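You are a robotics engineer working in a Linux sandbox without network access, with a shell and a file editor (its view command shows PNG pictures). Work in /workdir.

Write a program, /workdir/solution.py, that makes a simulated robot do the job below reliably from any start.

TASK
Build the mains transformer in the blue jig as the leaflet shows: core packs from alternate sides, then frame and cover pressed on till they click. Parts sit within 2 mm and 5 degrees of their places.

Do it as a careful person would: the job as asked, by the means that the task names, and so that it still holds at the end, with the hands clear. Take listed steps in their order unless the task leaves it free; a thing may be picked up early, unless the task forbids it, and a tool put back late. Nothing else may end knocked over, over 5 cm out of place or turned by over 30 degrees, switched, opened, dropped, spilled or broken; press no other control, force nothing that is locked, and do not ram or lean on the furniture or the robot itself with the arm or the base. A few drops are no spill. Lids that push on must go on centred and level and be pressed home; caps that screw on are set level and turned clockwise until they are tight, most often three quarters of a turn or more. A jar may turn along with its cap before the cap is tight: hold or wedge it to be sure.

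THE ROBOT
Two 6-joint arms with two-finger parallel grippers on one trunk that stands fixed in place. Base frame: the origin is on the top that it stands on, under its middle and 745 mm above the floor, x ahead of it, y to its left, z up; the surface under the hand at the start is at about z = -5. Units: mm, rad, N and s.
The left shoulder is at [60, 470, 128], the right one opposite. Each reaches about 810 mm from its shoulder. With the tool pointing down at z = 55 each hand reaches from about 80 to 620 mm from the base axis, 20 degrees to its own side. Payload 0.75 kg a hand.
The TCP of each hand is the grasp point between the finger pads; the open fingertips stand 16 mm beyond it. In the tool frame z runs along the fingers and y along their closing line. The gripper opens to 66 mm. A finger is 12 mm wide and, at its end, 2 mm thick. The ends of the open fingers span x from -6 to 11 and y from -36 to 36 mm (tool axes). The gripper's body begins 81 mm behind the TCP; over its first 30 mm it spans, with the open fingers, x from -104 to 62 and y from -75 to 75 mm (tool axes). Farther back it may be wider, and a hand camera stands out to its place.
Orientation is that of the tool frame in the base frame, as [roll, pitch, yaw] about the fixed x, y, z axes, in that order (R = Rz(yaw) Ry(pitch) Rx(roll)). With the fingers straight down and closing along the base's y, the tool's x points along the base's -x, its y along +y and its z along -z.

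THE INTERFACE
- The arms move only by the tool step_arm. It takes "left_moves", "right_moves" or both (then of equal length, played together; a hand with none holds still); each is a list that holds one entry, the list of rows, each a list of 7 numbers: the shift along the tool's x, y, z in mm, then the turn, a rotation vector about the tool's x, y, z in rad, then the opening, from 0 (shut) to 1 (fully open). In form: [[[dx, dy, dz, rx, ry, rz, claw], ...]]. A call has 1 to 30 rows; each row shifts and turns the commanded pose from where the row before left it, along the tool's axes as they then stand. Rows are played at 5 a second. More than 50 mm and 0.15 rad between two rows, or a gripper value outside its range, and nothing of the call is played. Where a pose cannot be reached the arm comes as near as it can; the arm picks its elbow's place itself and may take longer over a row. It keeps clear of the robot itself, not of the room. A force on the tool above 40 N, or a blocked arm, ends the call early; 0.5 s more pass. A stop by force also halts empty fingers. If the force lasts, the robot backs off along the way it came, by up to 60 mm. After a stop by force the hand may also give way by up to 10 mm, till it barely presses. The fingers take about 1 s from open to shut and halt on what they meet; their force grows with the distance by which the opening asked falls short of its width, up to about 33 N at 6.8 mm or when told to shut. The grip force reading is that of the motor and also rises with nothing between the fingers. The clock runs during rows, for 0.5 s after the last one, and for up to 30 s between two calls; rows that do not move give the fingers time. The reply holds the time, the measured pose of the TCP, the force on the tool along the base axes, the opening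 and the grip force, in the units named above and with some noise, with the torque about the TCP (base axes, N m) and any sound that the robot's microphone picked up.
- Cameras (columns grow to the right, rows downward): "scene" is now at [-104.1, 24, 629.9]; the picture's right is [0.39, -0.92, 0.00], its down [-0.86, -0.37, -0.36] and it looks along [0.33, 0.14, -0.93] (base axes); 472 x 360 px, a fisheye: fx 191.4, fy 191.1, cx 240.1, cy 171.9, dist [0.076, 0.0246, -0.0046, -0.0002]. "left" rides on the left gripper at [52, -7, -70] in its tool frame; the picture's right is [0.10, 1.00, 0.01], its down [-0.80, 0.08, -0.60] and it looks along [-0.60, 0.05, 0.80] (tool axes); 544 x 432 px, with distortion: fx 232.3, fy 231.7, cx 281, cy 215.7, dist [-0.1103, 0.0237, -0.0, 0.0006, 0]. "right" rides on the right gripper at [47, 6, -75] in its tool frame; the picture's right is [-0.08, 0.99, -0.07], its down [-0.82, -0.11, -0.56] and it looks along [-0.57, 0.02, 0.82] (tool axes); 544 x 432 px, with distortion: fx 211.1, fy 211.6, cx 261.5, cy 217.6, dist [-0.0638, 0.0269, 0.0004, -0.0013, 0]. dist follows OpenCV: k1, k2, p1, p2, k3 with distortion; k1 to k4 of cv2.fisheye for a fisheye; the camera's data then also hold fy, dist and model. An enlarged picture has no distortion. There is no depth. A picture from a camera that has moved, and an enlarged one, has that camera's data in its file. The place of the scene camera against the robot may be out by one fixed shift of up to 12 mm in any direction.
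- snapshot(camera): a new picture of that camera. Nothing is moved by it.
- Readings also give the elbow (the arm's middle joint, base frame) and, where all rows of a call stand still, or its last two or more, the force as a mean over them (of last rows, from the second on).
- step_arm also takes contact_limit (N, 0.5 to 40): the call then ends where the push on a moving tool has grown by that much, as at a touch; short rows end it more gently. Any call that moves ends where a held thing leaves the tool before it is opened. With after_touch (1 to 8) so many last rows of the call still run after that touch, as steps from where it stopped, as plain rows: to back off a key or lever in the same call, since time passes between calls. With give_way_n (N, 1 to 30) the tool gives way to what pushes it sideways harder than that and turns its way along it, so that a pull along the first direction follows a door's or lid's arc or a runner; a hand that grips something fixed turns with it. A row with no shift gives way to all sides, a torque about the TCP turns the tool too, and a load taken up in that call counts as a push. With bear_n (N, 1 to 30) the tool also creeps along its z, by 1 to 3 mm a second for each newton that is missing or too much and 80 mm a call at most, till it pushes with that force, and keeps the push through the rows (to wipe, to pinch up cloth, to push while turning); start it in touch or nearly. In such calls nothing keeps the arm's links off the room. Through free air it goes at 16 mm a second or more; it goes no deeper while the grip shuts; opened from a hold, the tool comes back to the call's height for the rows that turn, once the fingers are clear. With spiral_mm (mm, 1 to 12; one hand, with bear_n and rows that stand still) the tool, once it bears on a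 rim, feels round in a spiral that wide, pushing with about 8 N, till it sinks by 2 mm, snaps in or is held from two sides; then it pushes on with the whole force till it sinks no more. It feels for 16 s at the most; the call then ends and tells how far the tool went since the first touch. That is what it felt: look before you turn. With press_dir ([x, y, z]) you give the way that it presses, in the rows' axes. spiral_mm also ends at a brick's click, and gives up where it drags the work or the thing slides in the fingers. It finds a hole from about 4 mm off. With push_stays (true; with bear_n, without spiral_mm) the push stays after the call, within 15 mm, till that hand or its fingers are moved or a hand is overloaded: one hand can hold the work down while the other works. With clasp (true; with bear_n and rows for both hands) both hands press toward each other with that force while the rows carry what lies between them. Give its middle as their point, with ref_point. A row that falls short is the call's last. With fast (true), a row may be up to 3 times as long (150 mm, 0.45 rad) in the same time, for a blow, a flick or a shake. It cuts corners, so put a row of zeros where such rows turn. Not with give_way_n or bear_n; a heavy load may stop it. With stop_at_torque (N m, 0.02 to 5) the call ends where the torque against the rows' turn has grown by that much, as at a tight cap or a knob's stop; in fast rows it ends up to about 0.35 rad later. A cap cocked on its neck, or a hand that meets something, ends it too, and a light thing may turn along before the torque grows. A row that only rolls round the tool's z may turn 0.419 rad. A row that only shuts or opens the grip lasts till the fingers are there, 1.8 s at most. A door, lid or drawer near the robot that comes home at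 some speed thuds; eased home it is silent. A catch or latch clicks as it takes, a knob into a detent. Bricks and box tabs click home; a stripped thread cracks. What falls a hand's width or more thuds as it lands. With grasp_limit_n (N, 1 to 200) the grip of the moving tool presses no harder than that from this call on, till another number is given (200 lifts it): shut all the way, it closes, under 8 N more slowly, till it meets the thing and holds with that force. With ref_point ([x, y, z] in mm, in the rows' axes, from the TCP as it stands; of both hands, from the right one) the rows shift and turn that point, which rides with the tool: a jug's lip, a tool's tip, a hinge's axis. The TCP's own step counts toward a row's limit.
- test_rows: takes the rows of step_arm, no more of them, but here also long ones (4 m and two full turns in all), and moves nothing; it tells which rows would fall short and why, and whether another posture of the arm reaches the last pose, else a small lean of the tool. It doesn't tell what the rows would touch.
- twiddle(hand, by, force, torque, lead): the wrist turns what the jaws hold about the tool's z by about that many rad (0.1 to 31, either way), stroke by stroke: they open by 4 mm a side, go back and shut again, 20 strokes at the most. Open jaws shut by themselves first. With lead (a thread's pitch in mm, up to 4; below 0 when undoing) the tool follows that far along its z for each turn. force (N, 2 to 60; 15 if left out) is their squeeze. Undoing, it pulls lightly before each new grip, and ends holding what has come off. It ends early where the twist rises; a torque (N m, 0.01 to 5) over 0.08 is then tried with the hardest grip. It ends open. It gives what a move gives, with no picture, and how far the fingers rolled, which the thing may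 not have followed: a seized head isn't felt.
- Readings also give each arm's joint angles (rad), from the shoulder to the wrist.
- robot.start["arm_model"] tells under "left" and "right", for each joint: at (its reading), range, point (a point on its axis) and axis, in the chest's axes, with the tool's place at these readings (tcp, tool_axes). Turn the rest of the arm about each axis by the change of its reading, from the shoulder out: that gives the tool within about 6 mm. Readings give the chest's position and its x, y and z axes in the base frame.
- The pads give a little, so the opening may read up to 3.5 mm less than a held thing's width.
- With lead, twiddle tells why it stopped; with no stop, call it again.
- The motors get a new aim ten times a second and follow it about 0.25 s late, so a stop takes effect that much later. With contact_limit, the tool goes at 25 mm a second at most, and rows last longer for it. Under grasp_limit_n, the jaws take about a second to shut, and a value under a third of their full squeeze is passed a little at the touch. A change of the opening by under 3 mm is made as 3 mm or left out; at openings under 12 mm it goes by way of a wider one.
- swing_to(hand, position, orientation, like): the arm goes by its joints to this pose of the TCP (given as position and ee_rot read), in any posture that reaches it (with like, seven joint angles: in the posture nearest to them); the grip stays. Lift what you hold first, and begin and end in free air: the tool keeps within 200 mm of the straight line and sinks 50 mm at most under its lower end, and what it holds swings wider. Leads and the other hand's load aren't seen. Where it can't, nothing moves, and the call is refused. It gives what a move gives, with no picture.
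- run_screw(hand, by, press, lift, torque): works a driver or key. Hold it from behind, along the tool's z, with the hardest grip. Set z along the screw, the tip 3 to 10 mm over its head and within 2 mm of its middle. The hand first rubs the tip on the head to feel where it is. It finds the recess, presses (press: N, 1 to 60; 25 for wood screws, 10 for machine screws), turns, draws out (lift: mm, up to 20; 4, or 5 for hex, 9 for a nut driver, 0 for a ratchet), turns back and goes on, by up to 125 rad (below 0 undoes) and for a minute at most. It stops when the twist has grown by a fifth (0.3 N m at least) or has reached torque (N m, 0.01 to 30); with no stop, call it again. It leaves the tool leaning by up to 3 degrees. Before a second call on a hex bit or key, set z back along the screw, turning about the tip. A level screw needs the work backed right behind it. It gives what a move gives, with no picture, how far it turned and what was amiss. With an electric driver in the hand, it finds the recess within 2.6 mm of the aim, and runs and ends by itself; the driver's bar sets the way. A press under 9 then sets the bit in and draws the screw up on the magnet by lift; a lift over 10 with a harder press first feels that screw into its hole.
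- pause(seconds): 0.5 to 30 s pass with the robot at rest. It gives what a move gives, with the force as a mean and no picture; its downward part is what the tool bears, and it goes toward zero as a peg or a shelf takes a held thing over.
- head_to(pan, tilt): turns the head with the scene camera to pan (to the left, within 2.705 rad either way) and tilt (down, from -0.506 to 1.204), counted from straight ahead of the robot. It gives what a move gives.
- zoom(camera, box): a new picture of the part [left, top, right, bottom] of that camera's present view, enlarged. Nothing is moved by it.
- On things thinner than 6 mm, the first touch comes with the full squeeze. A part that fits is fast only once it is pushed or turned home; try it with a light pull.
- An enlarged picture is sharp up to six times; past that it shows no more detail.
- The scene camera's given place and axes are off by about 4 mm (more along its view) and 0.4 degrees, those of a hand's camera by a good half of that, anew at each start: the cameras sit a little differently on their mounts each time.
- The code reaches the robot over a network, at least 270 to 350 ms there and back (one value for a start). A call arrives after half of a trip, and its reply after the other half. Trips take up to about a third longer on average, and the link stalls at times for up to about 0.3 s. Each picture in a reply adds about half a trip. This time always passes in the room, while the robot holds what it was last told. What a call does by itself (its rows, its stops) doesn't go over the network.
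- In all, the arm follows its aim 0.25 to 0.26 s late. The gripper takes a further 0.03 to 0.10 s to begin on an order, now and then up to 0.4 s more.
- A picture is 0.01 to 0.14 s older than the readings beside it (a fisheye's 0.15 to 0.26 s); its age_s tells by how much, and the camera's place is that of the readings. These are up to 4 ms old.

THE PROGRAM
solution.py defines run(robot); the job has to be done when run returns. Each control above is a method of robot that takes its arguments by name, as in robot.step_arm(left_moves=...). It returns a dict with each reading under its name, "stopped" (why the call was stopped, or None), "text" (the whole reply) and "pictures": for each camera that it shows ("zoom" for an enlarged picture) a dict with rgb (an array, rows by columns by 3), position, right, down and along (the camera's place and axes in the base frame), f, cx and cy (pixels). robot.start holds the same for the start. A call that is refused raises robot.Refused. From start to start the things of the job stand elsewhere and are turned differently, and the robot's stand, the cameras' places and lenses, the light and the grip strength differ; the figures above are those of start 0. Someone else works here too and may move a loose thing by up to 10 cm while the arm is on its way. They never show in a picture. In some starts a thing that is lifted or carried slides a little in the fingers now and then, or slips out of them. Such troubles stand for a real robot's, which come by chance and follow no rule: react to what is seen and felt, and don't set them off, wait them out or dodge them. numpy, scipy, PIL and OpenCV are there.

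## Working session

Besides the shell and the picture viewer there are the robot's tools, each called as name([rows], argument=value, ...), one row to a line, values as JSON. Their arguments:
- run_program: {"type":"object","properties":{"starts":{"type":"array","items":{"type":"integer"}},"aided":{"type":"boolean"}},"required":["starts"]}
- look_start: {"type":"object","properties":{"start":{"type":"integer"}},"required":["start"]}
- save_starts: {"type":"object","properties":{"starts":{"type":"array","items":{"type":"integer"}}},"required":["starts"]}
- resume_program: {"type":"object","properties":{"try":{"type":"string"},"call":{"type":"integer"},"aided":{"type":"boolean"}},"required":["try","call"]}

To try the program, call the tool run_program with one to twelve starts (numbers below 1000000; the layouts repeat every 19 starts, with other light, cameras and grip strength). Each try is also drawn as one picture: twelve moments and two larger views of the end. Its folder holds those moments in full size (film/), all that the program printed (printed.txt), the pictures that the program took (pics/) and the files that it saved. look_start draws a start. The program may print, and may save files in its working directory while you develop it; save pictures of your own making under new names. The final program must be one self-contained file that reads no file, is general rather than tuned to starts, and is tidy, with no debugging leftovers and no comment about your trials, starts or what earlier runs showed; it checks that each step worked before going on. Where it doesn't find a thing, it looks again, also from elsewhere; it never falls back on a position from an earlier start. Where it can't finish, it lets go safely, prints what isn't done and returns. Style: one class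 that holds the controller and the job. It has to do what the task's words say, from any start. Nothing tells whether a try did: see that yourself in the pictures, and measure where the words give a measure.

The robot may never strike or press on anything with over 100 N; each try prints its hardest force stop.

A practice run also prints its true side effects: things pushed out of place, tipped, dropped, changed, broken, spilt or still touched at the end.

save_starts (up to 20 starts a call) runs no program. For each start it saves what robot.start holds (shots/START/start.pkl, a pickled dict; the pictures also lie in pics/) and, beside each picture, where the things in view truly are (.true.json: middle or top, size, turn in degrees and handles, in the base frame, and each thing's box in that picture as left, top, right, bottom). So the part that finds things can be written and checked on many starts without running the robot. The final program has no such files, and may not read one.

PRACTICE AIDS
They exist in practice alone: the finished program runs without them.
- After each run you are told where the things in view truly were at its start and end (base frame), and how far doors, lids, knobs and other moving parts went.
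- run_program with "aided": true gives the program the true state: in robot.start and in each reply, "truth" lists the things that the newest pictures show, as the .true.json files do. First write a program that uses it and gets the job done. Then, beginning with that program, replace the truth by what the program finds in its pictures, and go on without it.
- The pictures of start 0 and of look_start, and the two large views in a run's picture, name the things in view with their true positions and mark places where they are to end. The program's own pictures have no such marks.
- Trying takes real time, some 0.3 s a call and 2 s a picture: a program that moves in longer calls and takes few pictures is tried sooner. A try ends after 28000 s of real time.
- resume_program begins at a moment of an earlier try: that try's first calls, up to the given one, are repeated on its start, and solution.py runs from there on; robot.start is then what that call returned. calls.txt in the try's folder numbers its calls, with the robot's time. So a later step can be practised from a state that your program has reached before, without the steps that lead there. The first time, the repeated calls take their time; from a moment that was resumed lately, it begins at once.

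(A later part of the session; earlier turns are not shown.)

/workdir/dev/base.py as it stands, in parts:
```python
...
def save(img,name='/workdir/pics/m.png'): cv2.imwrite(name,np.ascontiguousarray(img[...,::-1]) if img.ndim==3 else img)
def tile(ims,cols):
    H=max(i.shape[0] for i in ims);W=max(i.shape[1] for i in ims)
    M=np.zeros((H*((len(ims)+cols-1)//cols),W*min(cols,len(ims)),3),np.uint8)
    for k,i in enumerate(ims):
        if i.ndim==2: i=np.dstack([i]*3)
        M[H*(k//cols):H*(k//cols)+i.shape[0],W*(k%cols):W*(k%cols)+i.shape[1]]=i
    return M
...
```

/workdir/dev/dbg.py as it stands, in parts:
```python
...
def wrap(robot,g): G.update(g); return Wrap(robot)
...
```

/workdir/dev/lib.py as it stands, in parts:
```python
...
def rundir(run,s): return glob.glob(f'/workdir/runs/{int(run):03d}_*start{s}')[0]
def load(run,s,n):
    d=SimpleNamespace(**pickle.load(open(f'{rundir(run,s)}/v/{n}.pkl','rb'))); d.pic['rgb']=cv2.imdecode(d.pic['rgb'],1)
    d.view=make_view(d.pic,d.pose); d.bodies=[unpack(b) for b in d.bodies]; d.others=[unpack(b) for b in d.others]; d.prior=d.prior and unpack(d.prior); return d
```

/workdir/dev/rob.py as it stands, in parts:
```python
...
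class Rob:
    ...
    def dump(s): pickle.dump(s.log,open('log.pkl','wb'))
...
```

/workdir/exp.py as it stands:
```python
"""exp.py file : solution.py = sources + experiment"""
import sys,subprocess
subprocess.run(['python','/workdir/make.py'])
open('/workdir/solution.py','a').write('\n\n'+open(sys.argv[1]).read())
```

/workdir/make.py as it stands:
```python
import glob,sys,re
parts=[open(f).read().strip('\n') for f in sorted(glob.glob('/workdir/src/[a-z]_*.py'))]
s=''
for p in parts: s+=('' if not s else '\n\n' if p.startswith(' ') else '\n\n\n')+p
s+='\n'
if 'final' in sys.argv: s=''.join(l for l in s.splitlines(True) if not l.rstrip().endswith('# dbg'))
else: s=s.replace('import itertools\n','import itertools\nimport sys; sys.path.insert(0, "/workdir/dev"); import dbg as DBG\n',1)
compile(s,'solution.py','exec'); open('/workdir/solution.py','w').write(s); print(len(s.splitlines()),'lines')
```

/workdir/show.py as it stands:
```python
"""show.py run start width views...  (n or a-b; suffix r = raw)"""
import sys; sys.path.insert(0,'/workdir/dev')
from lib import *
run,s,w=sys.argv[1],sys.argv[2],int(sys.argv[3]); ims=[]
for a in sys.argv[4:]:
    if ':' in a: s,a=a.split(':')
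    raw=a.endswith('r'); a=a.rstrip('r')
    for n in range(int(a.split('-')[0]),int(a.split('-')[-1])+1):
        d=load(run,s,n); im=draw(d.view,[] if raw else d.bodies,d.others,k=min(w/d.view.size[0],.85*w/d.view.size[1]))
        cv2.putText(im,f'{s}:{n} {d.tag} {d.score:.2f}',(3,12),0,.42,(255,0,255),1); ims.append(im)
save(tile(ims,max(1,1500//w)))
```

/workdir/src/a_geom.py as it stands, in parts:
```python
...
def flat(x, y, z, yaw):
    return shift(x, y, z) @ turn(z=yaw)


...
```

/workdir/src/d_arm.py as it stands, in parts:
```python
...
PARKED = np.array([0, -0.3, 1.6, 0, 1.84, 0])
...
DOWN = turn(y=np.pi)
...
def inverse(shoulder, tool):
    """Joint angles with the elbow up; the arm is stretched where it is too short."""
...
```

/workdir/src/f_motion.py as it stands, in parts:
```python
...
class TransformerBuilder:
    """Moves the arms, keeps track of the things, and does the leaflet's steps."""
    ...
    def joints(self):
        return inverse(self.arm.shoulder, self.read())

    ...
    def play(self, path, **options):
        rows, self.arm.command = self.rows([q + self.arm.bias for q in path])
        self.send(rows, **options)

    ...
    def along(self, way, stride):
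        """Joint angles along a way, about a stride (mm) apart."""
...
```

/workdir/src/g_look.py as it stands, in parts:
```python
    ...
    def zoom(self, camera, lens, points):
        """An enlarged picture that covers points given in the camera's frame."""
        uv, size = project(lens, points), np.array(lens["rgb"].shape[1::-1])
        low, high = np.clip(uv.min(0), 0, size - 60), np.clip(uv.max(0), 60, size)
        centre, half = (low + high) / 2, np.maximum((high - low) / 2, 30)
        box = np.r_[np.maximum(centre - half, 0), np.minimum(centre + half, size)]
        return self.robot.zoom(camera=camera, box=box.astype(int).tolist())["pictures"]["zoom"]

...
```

View /workdir/runs/021_start3/film.png

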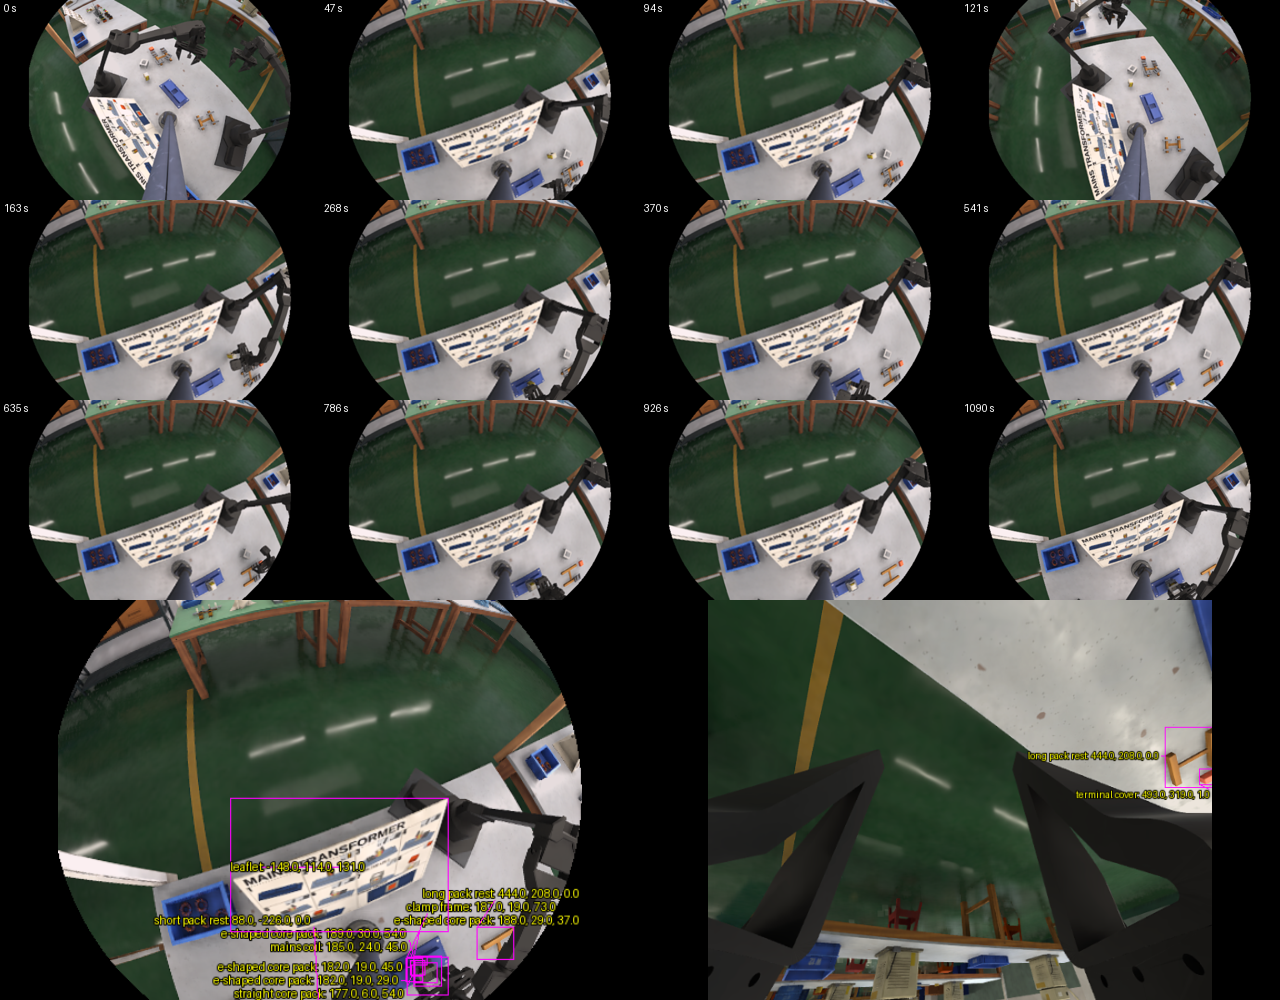

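```bash
cd /workdir && python show.py 21 3 500 124r 123 126r 127r 129r 131 && ls runs | head -20; ls runs/003_*/pics runs/004_*/pics | head -50
```

```text
001_start0
003_start6
004_start6
006_start0
007_start0
008_start0
008_start1
008_start16
008_start2
008_start3
008_start4
008_start7
008_start9
009_start0
009_start19
010_start0
011_start0
012_start0
013_start0
014_start0
runs/003_start6/pics:
000_left.json
000_left.png
000_right.json
000_right.png
000_scene.json
000_scene.png
001_zoom.json
001_zoom.png
002_zoom.json
002_zoom.png
003_zoom.json
003_zoom.png
004_zoom.json
004_zoom.png
005_zoom.json
005_zoom.png
006_zoom.json
006_zoom.png
007_zoom.json
007_zoom.png
008_zoom.json
008_zoom.png
009_zoom.json
009_zoom.png
010_zoom.json
010_zoom.png
011_zoom.json
011_zoom.png

runs/004_start6/pics:
000_left.json
000_left.png
000_right.json
000_right.png
000_scene.json
000_scene.png
006_zoom.json
006_zoom.png
007_zoom.json
007_zoom.png
008_zoom.json
008_zoom.png
009_zoom.json
009_zoom.png
010_zoom.json
010_zoom.png
```

View /workdir/pics/m.png

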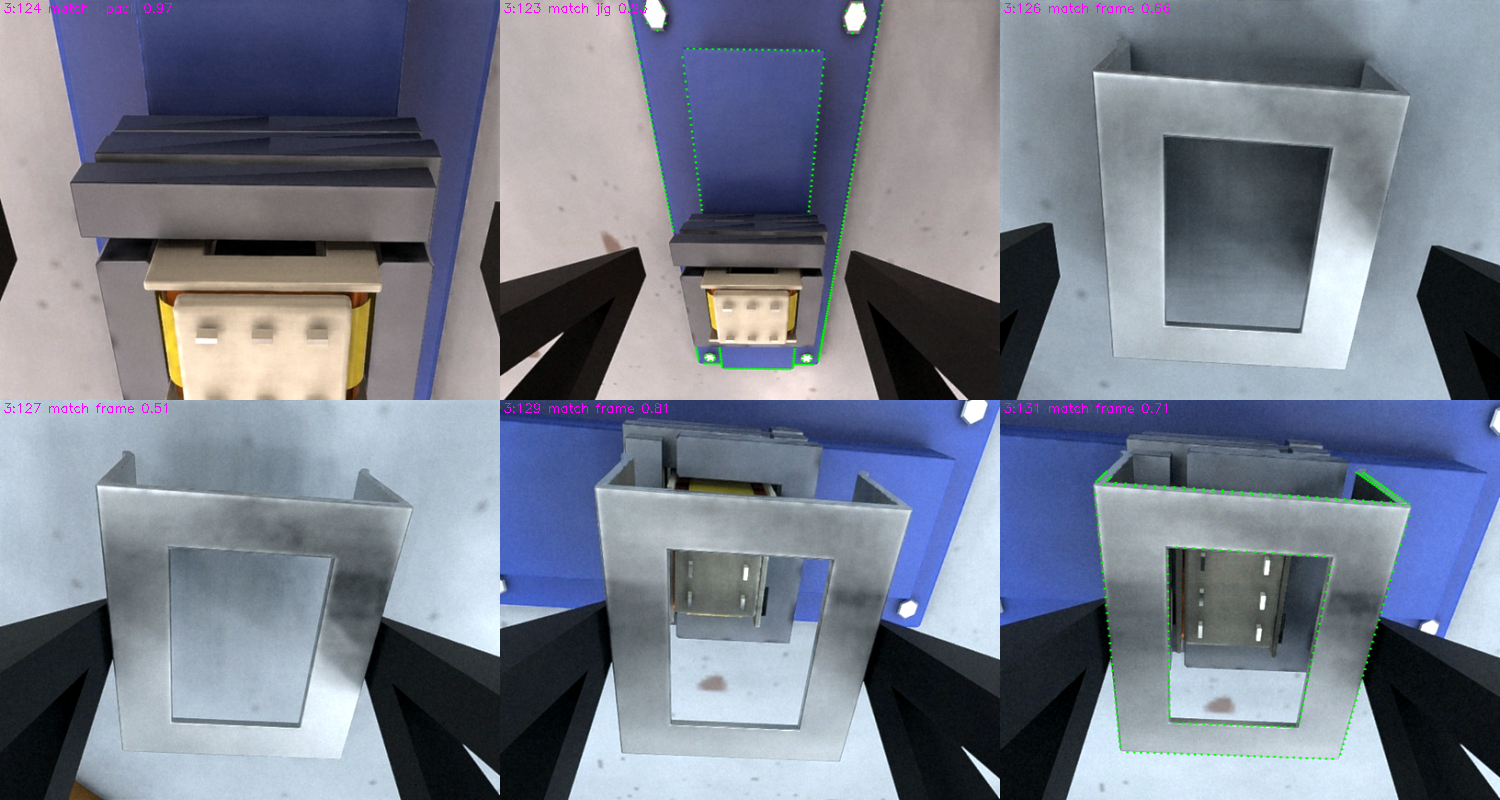

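```bash
cd /workdir && python -c "
import sys; sys.path.insert(0,'dev')
from lib import *
ims=[cv2.cvtColor(cv2.imread(f),cv2.COLOR_BGR2RGB) for f in sorted(glob.glob('runs/004_start6/pics/*zoom.png'))]
print([i.shape for i in ims])
ims=[cv2.resize(i,None,fx=375/i.shape[1],fy=375/i.shape[1],interpolation=cv2.INTER_AREA) for i in ims]
save(tile(ims,4))
"; cat shots/3/pics/000_scene.true.json | head -c 2500
```

```text
[(472, 472, 3), (472, 472, 3), (472, 472, 3), (472, 472, 3), (472, 472, 3)]
{"time_s": 0.0, "things": [{"name": "mains coil", "centre": [218.0, 234.0, 22.0], "size": [27.0, 36.0, 58.0], "yaw": 140.0, "tilt": 0, "foot_top_z": [-7.0, 51.0], "box": [206, 130, 217, 146]}, {"name": "e-shaped core pack", "centre": [504.0, 217.0, 11.0], "size": [38.0, 56.0, 8.0], "yaw": 141.0, "tilt": 0, "foot_top_z": [7.0, 15.0], "box": [236, 85, 250, 97]}, {"name": "straight core pack", "centre": [38.0, -212.0, 10.0], "size": [9.0, 56.0, 8.0], "yaw": 41.0, "tilt": 0, "foot_top_z": [6.0, 14.0], "box": [305, 224, 321, 233]}, {"name": "e-shaped core pack", "centre": [438.0, 271.0, 11.0], "size": [38.0, 56.0, 8.0], "yaw": 141.0, "tilt": 0, "foot_top_z": [7.0, 15.0], "box": [218, 92, 232, 104]}, {"name": "straight core pack", "centre": [93.0, -284.0, 10.0], "size": [9.0, 56.0, 8.0], "yaw": -149.0, "tilt": 0, "foot_top_z": [6.0, 14.0], "box": [328, 217, 343, 223]}, {"name": "e-shaped core pack", "centre": [453.0, 161.0, 11.0], "size": [38.0, 56.0, 8.0], "yaw": 79.0, "tilt": 0, "foot_top_z": [7.0, 15.0], "box": [243, 96, 259, 108]}, {"name": "straight core pack", "centre": [81.0, -175.0, 10.0], "size": [9.0, 56.0, 8.0], "yaw": 41.0, "tilt": 0, "foot_top_z": [6.0, 14.0], "box": [299, 208, 314, 217]}, {"name": "e-shaped core pack", "centre": [382.0, 202.0, 11.0], "size": [38.0, 56.0, 8.0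], "yaw": 52.0, "tilt": 0, "foot_top_z": [7.0, 15.0], "box": [228, 105, 243, 117]}, {"name": "straight core pack", "centre": [137.0, -239.0, 10.0], "size": [9.0, 56.0, 8.0], "yaw": 41.0, "tilt": 0, "foot_top_z": [6.0, 14.0], "box": [319, 200, 334, 208]}, {"name": "clamp frame", "centre": [321.0, 301.0, 12.0], "size": [55.0, 56.0, 37.0], "yaw": -83.0, "tilt": 0, "foot_top_z": [-7.0, 30.0], "box": [199, 106, 216, 124]}, {"name": "terminal cover", "centre": [493.0, 319.0, 1.0], "size": [30.0, 35.0, 16.0], "yaw": 55.0, "tilt": 0, "foot_top_z": [-7.0, 9.0], "box": [215, 84, 226, 92]}, {"name": "long pack rest", "centre": [444.0, 208.0, 0.0], "size": [100.0, 142.0, 13.0], "yaw": 141.0, "tilt": 0, "foot_top_z": [-7.0, 7.0], "box": [224, 88, 259, 118]}, {"name": "short pack rest", "centre": [88.0, -226.0, 0.0], "size": [100.0, 94.0, 13.0], "yaw": -49.0, "tilt": 0, "foot_top_z": [-7.0, 6.0], "box": [300, 199, 338, 235]}]}
```

View /workdir/pics/m.png

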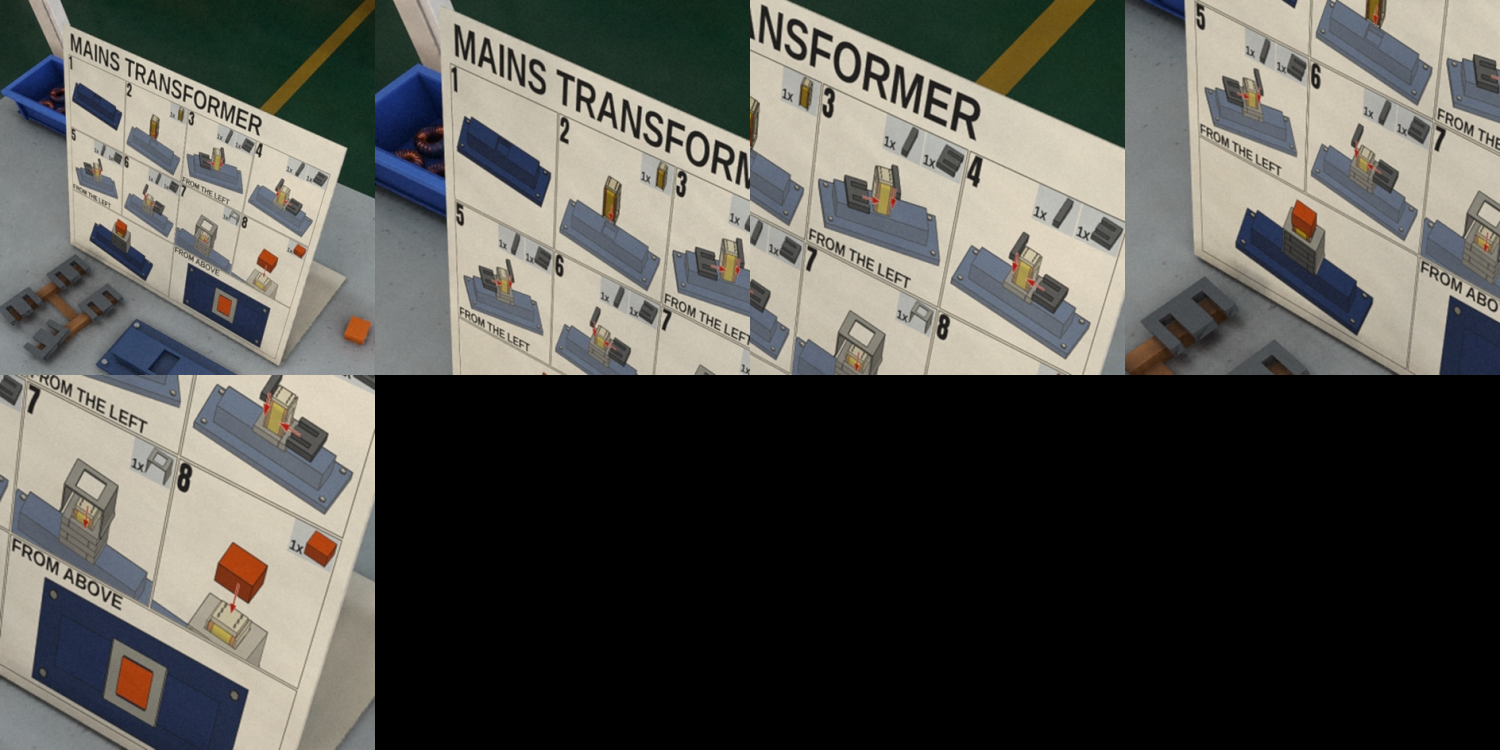

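```bash
cd /workdir && for d in runs/00[1679]* runs/01[0-5]*; do echo $d $(ls $d | tr '\n' ' '); done; cat dev/ident.py | head -40; for r in 010 011 012 013 014; do echo == $r; tail -25 runs/${r}_start0/solution.py | cut -c1-170; done
```

```text
runs/001_start0 pics
runs/006_start0 calls.txt film film.png log.pkl pics printed.txt solution.py
runs/007_start0 calls.txt film film.png log.pkl pics printed.txt solution.py
runs/009_start0 calls.txt film film.png log.pkl pics printed.txt solution.py
runs/009_start19 calls.txt film film.png log.pkl pics printed.txt solution.py
runs/010_start0 calls.txt film film.png out.pkl pics printed.txt solution.py
runs/011_start0 calls.txt film film.png out.pkl pics printed.txt solution.py
runs/012_start0 calls.txt film film.png out.pkl pics printed.txt solution.py
runs/013_start0 calls.txt film film.png out.pkl pics printed.txt solution.py
runs/014_start0 calls.txt film film.png out.pkl pics printed.txt solution.py
runs/015_start0 calls.txt film film.png log.pkl pics printed.txt solution.py
runs/015_start19 calls.txt film film.png log.pkl pics printed.txt solution.py
runs/015_start38 calls.txt film film.png log.pkl pics printed.txt solution.py
runs/015_start57 calls.txt film film.png log.pkl pics printed.txt solution.py
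from lib import *
ims=[];sh=jig_shape()
for s in (0,19):
    M=pickle.load(open(f'M{s}.pkl','rb')); arm=Arm(start(s)['arm_model']['right'],[0,0,128]); fb=Body(fingers_shape(66),np.eye(4))
    L=pickle.load(open(f'../runs/009_start{s}/log.pkl','rb'))
    i0=[i for i,l in enumerate(L) if l[0]=='pic' and l[2]=='jig'][-1]
    J=flat(108,-18,19,47.4*DEG); R=[]; Jc=J; J0=None
    for l in L[i0+1:]:
        if l[0]=='move': R.append([arm.inverse(l[2]['right']),arm.inverse(rpose(l[1],'right')),None,np.r_[l[1]['right_force'],np.array(l[1]['right_wrist_torque'])*1000]])
        else:
            T=rpose(l[4],'right'); v=View(l[3],T@M); oth=[fb.at(T)]
            F=Fit([v],[Body(sh,Jc,.997)],spread(10,10,.03,.05),oth,reach=3); Jc=F.pose
            if J0 is None: J0=Jc
            R[-1][2]=arm.inverse(J0@inv(Jc)@T)
    n=len(R)//6
    for j in range(6):
        r=R[j*n:(j+1)*n]; q0=R[-1][0]
        c=np.array([x[0]-q0 for x in r])*1e3; m=np.array([x[1]-q0 for x in r])*1e3
        k=[i for i,x in enumerate(r) if x[2] is not None]; t=np.array([r[i][2]-q0 for i in k])*1e3
        tau=np.array([arm.jacobian(x[1]).T@x[3] for x in r])[:,j]
        print(s,j,'K Nm/rad',np.polyfit(m[:,j]-c[:,j],tau,1),'hidden sd',(t-m[k]).std(0))
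        ims.append(plot([(c[:,j],m[:,j]),(c[k,j],t[:,j])],title=f'{s} j{j}',lim=([-50,-50],[50,50]) if j else ([-25,-25],[25,25])))
save(tile(ims,6))
== 010
    b=Rob(robot); h='right'
    arm=lib.Arm(robot.start['arm_model'][h],[0,0,128])
    out=[]
    def play(qs,tag):
        rows=[]
        for q in qs:
            T=arm.forward(q); rows+=b.rows(b.cmd[h],T,1,n=1); b.cmd[h]=T
        b.upd(robot.step_arm(right_moves=[rows]))
        out.append((tag,np.array(qs),arm.inverse(b.pose(h))))
        return out[-1][2]
    try:
        b.go(h,down(200,-60,100,50),still=2)
        q0=arm.inverse(b.cmd[h]); D=np.array([6,12,6,5,4,10])*1e-3
        for k in [*range(0,50),*range(50,-10,-1)]: play([q0+k*6e-4],'ramp')
        rng=np.random.default_rng(0)
        for amp,hold in ((2,1),(4,1),(2,2),(3,2)):
            for i in range(10):
                q=q0+rng.normal(0,.02,6); play([q,q],'pre')
                n=12//hold*1
                play([q+D*amp*(1-k/n)*(-1)**k for k in range(n) for _ in range(hold)]+[q],f'dith{amp}{hold}')
        for hold in (1,2):
          for a in (1,1.25,1.5,1.75,2,2.5):
            for sg in (1,1,1,-1,-1,-1):
                q=out[-1][2]; play([q]+[q+sg*a*D]*hold+[q],f'pulse{hold} {a} {sg}')
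    finally: pickle.dump(out,open('out.pkl','wb'))
== 011
    arm=lib.Arm(robot.start['arm_model'][h],[0,0,128])
    out=[]
    def play(qs,tag):
        rows=[]
        for q in qs:
            T=arm.forward(q); rows+=b.rows(b.cmd[h],T,1,n=1); b.cmd[h]=T
        b.upd(robot.step_arm(right_moves=[rows]))
        out.append((tag,np.array(qs),arm.inverse(b.pose(h)),np.delete(b.r[h+'_joint angles'],2),b.r['text']))
        return out[-1][2]
    try:
        b.go(h,down(200,-60,100,70),still=2)
        q0=arm.inverse(b.cmd[h]); D=np.array([6,12,6,5,4,10])*1e-3
        for k in [*range(0,50),*range(50,-10,-1)]: play([q0+k*6e-4],'ramp')
        for k in [*range(0,40),*range(40,-1,-1)]: play([q0+k*1e-3*np.array([0,0,0,1,0,0])],'ramp2')
        rng=np.random.default_rng(0)
        for amp,hold in ((1.3,1),(2,1),(1.3,2),(2,2)):
            for i in range(10):
                q=q0+rng.normal(0,.02,6); play([q,q],'pre')
                n=12//hold*1
                play([q+D*amp*(1-k/n)*(-1)**k for k in range(n) for _ in range(hold)]+[q],f'dith{amp}{hold}')
        for hold in (1,2):
          for a in (1,1.25,1.5,1.75,2,2.5):
            for sg in (1,1,1,-1,-1,-1):
                q=out[-1][2]; play([q]+[q+sg*a*D]*hold+[q],f'pulse{hold} {a} {sg}')
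    finally: pickle.dump(out,open('out.pkl','wb'))
== 012
    out=[]
    def play(qs,tag):
        rows=[]
        for q in qs:
            T=arm.forward(q); rows+=b.rows(b.cmd[h],T,1,n=1); b.cmd[h]=T
        b.upd(robot.step_arm(right_moves=[rows]))
        out.append((tag,np.array(qs),arm.inverse(b.pose(h)),np.delete(b.r[h+'_joint angles'],2),b.r['text']))
        return out[-1][2]
    try:
        T=down(200,-60,100,70)
        b.go(h,T,still=2)
        r=b.upd(robot.swing_to(hand=h,position=list(map(float,T[:3,3])),orientation=list(map(float,Rot.from_matrix(T[:3,:3]).as_euler('xyz')))))
        print(r['text'])
        q0=arm.inverse(b.cmd[h]); D=np.array([6,12,6,5,4,10])*1e-3
        play([q0+D*1.5*(1-k/12)*(-1)**k for k in range(12)]+[q0],'d')
        for j in range(6):
            kick=np.zeros(6); kick[1 if j!=1 else 0]=8e-3 if j!=1 else 4e-3
            e=np.eye(6)[j]*1e-3; n=int(D[j]*1e3)
            for k in [*range(n-3,n+12),*range(14-n,-n-1,-1),0]:
                q=q0+k*e; play([q+kick/2,q-kick/2] if j!=1 else [q+kick,q-kick*.5],f'r{j}')
    finally: pickle.dump(out,open('out.pkl','wb'))
    for j in range(6):
        O=[o for o in out if o[0]==f'r{j}']
        print(j,'cmd',' '.join(f'{(o[1][-1][j]-q0[j])*1e3:5.1f}' for o in O))
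        print(j,'got',' '.join(f'{(o[2][j]-q0[j])*1e3:5.1f}' for o in O))
== 013
        b.upd(robot.step_arm(right_moves=[rows],**kw))
        out.append((tag,np.array(qs),b.pose(h),np.delete(b.r[h+'_joint angles'],2),b.r['text']))
    try:
        T=down(200,-60,100,70)
        b.go(h,T,still=2)
        r=b.upd(robot.swing_to(hand=h,position=list(map(float,T[:3,3])),orientation=list(map(float,Rot.from_matrix(T[:3,:3]).as_euler('xyz')))))
        q0=arm.inverse(b.cmd[h]); D=np.array([6,12,6,5,4,10])*1e-3; E=np.eye(6)*1e-3
        play([q0+D*1.5*(1-k/12)*(-1)**k for k in range(12)]+[q0],'d')
        for k in range(16): play([q0],'zero')
        for k in range(16): play([q0+4*E[5],q0],'k5')
        for k in range(16): play([q0+5*E[0],q0],'k0')
        for k in range(16): play([q0+5*E[1],q0],'k1')
        for k in range(16): play([q0+5*E[1],q0,q0],'k1s')
        R=[*range(0,16),*range(14,-16,-2),-10,-5,0]
        for k in R: play([q0+k*E[4]],'r4')
        for k in R: play([q0+k*E[4]]*3,'r4s')
        for k in R: play([q0+k*E[4]+5*E[0],q0+k*E[4]],'r4k0')
        for k in R: play([q0+k*E[4]],'r4cl',contact_limit=35)
        for k in R: play([q0+k*E[4]],'r4fast',fast=True)
        for k in R: play([q0+k*E[4]],'r4gw',give_way_n=30)
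    finally: pickle.dump(out,open('out.pkl','wb'))
    rad=np.array([np.cos(q0[0]),np.sin(q0[0]),0])
    for tag in dict.fromkeys(o[0] for o in out):
        O=[o for o in out if o[0]==tag]
        print(tag,'j4',' '.join(f'{(o[3][4]-q0[4])*1e3:.0f}' for o in O))
== 014
    def play(qs,tag,**kw):
        rows=[]
        for q in qs:
            T=arm.forward(q); rows+=b.rows(b.cmd[h],T,1,n=1); b.cmd[h]=T
        rows=[[0. if abs(x)<1e-9 else x for x in r] for r in rows]
        b.upd(robot.step_arm(right_moves=[rows],**kw))
        out.append((tag,np.array(qs),b.pose(h),np.delete(b.r[h+'_joint angles'],2),b.r['text']))
    try:
        T=down(200,-60,100,70)
        b.go(h,T,still=2)
        q0=arm.inverse(b.cmd[h]); D=np.array([6,12,6,5,4,10])*1e-3; E=np.eye(6)*1e-3
        play([q0+D*1.5*(1-k/12)*(-1)**k for k in range(12)]+[q0],'d')
        R=[*range(0,16),*range(14,-16,-1),-10,-5,0]
        for k in R: play([q0+k*E[4]],'plain')
        for k in R: play([q0+k*E[4]+10*E[5],q0+k*E[4]],'k5_10')
        for k in R: play([q0+k*E[4]+40*E[5],q0+k*E[4]],'k5_40')
        for k in R: play([q0+k*E[4]+10*E[0],q0+k*E[4]],'k0_10')
        for k in R: play([q0+k*E[4]+14*E[1],q0+k*E[4]],'k1_14')
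        for k in R: play([q0+k*E[4]+20*E[4],q0+k*E[4]+10*E[4],q0+k*E[4]],'k4_20')
        for k in R: play([q0+k*E[3]],'plain3')
    finally: pickle.dump(out,open('out.pkl','wb'))
    rad=np.array([np.cos(q0[0]),np.sin(q0[0]),0])
    for tag in dict.fromkeys(o[0] for o in out):
        O=[o for o in out if o[0]==tag]
        print(tag,'j4',' '.join(f'{(o[3][4]-q0[4])*1e3:.0f}' for o in O))
```

```bash
cd /workdir && cat > dev/x2.py <<'E'
def run(robot):
    import pickle
    robot=DBG.wrap(robot,globals()); b=TransformerBuilder(robot); out=[]; rng=np.random.default_rng(0)
    for b.arm in b.arms:
        q = b.joints(); b.play(b.along([q, np.r_[q[0], PARKED[1:5], q[5]], PARKED], 27))
    q0=inverse(b.arm.shoulder,flat(190,-40,110,1.0)@DOWN); b.play(b.along([PARKED,q0],27))
    b.arm.bias*=0
    def go(tag,path):
        b.play(path); out.append((tag,path,inverse(b.arm.shoulder,b.arm.command),b.joints(),dict(b.reading,pictures=0)))
    for k in [*range(0,40),*range(40,-15,-1)]: go('ramp',[q0+k*1e-3])
    for k in range(6): go('hold',[q0-14e-3])
    for k in [*range(-14,50,3),*range(50,-30,-3)]: go('ramp3',[q0+k*1e-3])
    pickle.dump((q0,out),open('out.pkl','wb'))
E
python exp.py dev/x2.py
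```

```text
1492 lines
```

run_program(starts=[3,22], aided=true)

```text
start 3: the program ran to its end; ended at 170 s after 153 calls; force stops 0; side effects: none; picture: runs/023_start3/film.png
truly, at the start (base frame, mm): mains coil middle [218.0, 234.0, 22.0], turned 140.0 degrees; e-shaped core pack middle [504.0, 217.0, 11.0], turned 141.0 degrees; straight core pack middle [38.0, -212.0, 10.0], turned 41.0 degrees; e-shaped core pack middle [438.0, 271.0, 11.0], turned 141.0 degrees; straight core pack middle [93.0, -284.0, 10.0], turned -149.0 degrees; e-shaped core pack middle [453.0, 161.0, 11.0], turned 79.0 degrees; straight core pack middle [81.0, -175.0, 10.0], turned 41.0 degrees; e-shaped core pack middle [382.0, 202.0, 11.0], turned 52.0 degrees; straight core pack middle [137.0, -239.0, 10.0], turned 41.0 degrees; clamp frame middle [321.0, 301.0, 12.0], turned -83.0 degrees; terminal cover middle [493.0, 319.0, 1.0], turned 55.0 degrees; long pack rest middle [444.0, 208.0, 0.0], turned 141.0 degrees; short pack rest middle [88.0, -226.0, 0.0], turned -49.0 degrees
truly, at the end (base frame, mm): mains coil middle [218.0, 234.0, 22.0], turned 140.0 degrees; e-shaped core pack middle [504.0, 217.0, 11.0], turned 141.0 degrees; straight core pack middle [38.0, -212.0, 10.0], turned 41.0 degrees; e-shaped core pack middle [438.0, 271.0, 11.0], turned 141.0 degrees; straight core pack middle [93.0, -284.0, 10.0], turned -149.0 degrees; e-shaped core pack middle [453.0, 161.0, 11.0], turned 79.0 degrees; straight core pack middle [81.0, -175.0, 10.0], turned 41.0 degrees; e-shaped core pack middle [382.0, 202.0, 11.0], turned 52.0 degrees; straight core pack middle [137.0, -239.0, 10.0], turned 41.0 degrees; clamp frame middle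 [321.0, 301.0, 12.0], turned -83.0 degrees; terminal cover middle [493.0, 319.0, 1.0], turned 55.0 degrees; short pack rest middle [88.0, -226.0, 0.0], turned -49.0 degrees; long pack rest middle [444.0, 208.0, 0.0], turned 141.0 degrees; leaflet middle [-148.0, 114.0, 131.0], turned 59.0 degrees

start 22: the program ran to its end; ended at 172 s after 153 calls; force stops 0; side effects: none; picture: runs/023_start22/film.png
truly, at the start (base frame, mm): mains coil middle [218.0, 234.0, 22.0], turned 140.0 degrees; e-shaped core pack middle [504.0, 217.0, 11.0], turned 141.0 degrees; straight core pack middle [38.0, -212.0, 10.0], turned 41.0 degrees; e-shaped core pack middle [438.0, 271.0, 11.0], turned 141.0 degrees; straight core pack middle [93.0, -284.0, 10.0], turned -149.0 degrees; e-shaped core pack middle [453.0, 161.0, 11.0], turned 79.0 degrees; straight core pack middle [81.0, -175.0, 10.0], turned 41.0 degrees; e-shaped core pack middle [382.0, 202.0, 11.0], turned 52.0 degrees; straight core pack middle [137.0, -239.0, 10.0], turned 41.0 degrees; clamp frame middle [321.0, 301.0, 12.0], turned -83.0 degrees; terminal cover middle [493.0, 319.0, 1.0], turned 55.0 degrees; long pack rest middle [444.0, 208.0, 0.0], turned 141.0 degrees; short pack rest middle [88.0, -226.0, 0.0], turned -49.0 degrees
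truly, at the end (base frame, mm): mains coil middle [218.0, 234.0, 22.0], turned 140.0 degrees; e-shaped core pack middle [504.0, 217.0, 11.0], turned 141.0 degrees; straight core pack middle [38.0, -212.0, 10.0], turned 41.0 degrees; e-shaped core pack middle [438.0, 271.0, 11.0], turned 141.0 degrees; straight core pack middle [93.0, -284.0, 10.0], turned -149.0 degrees; e-shaped core pack middle [453.0, 161.0, 11.0], turned 79.0 degrees; straight core pack middle [81.0, -175.0, 10.0], turned 41.0 degrees; e-shaped core pack middle [382.0, 202.0, 11.0], turned 52.0 degrees; straight core pack middle [137.0, -239.0, 10.0], turned 41.0 degrees; clamp frame middle [321.0, 301.0, 12.0], turned -83.0 degrees; terminal cover middle [493.0, 319.0, 1.0], turned 55.0 degrees; short pack rest middle [88.0, -226.0, 0.0], turned -49.0 degrees; long pack rest middle [444.0, 208.0, 0.0], turned 141.0 degrees; leaflet middle [-148.0, 114.0, 131.0], turned 59.0 degrees
```

```bash
cd /workdir && grep -n "def plot" -A16 dev/base.py; cat > dev/t.py <<'E'
from lib import *
from base import plot
ims=[]
for s in (3,22):
    q0,O=pickle.load(open(rundir(23,s)+'/out.pkl','rb'))
    for tag in('ramp','ramp3'):
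        c=np.array([o[2]-q0 for o in O if o[0]==tag])*1e3; m=np.array([o[3]-q0 for o in O if o[0]==tag])*1e3
        for j in range(6): ims.append(plot([(c[:,j],m[:,j]),(c[:,j],c[:,j])],title=f'{s} {tag} j{j+1}',lim=([-35,-35],[55,55])))
    print((np.array([o[3]-q0 for o in O if o[0]=='hold'])*1e3))
save(tile(ims,6))
E
cd dev && python t.py
```

```text
Traceback (most recent call last):
  File "/workdir/dev/t.py", line 2, in <module>
    from base import plot
ImportError: cannot import name 'plot' from 'base' (/workdir/dev/base.py)
```

View /workdir/pics/m.png

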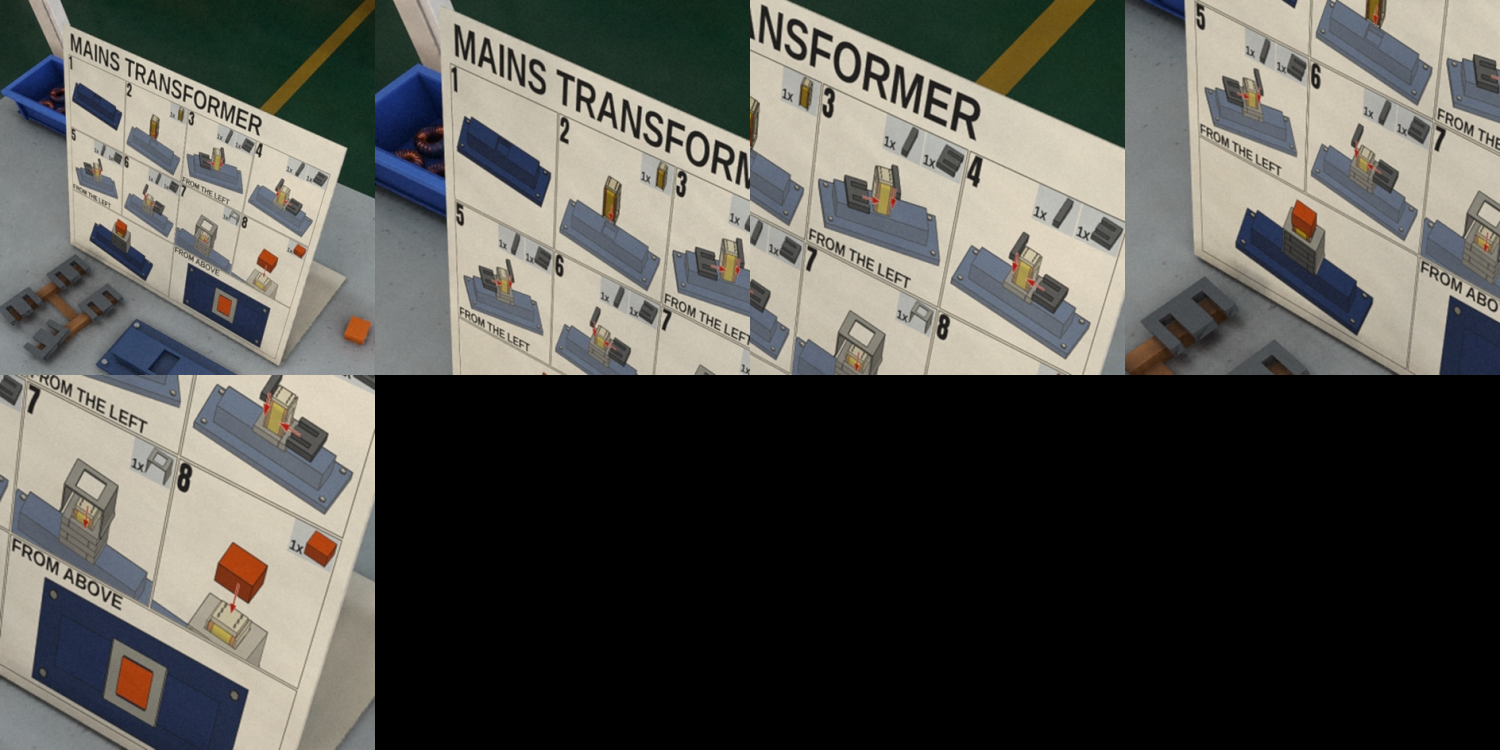

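```bash
cd /workdir && cat >> dev/lib.py <<'E'
def plot(series,title='',lim=None,size=(250,250)):
    im=np.full((size[1],size[0],3),255,np.uint8); P=np.concatenate([np.c_[x,y] for x,y in series])
    lo,hi=map(np.array,lim or (P.min(0),P.max(0)))
    f=lambda p:np.c_[(p[:,0]-lo[0])/(hi[0]-lo[0]+1e-9)*(size[0]-10)+5,size[1]-5-(p[:,1]-lo[1])/(hi[1]-lo[1]+1e-9)*(size[1]-10)]
    z=f(np.zeros((1,2)))[0].astype(int); cv2.line(im,(0,int(z[1])),(size[0],int(z[1])),(200,200,200)); cv2.line(im,(int(z[0]),0),(int(z[0]),size[1]),(200,200,200))
    for (x,y),c in zip(series,[(220,0,0),(0,150,0),(0,0,220),(0,0,0),(200,120,0),(150,0,150)]):
        u=f(np.c_[x,y]); cv2.polylines(im,[(u*16).astype(np.int32)],False,c,1,cv2.LINE_AA,4)
        for p in u: cv2.circle(im,(int(p[0]),int(p[1])),1,c,-1)
    cv2.putText(im,title,(3,12),0,.42,(0,0,0),1); cv2.rectangle(im,(0,0),(size[0]-1,size[1]-1),(0,0,0)); return im
E
cd dev && sed -i '/from base import plot/d' t.py && python t.py
```

```text
[[ -8.05   6.14 -10.6  -28.42  -9.72  -1.86]
 [ -8.05   6.14 -10.6  -28.42  -9.72  -1.86]
 [ -8.05   6.14 -10.6  -28.42  -9.72  -1.86]
 [ -8.05   6.14 -10.6  -28.42  -9.72  -1.86]
 [ -8.05   6.14 -10.6  -28.42  -9.72  -1.86]
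 [ -8.05   6.14 -10.6  -28.42  -9.72  -1.86]]
[[ -8.     8.61 -12.06 -26.32 -11.44  -9.35]
 [ -8.     8.61 -12.06 -26.32 -11.44  -9.35]
 [ -8.     8.61 -12.06 -26.32 -11.44  -9.35]
 [ -8.     8.61 -12.06 -26.32 -11.44  -9.35]
 [ -8.     8.61 -12.06 -26.32 -11.44  -9.35]
 [ -8.     8.61 -12.06 -26.32 -11.44  -9.35]]
```

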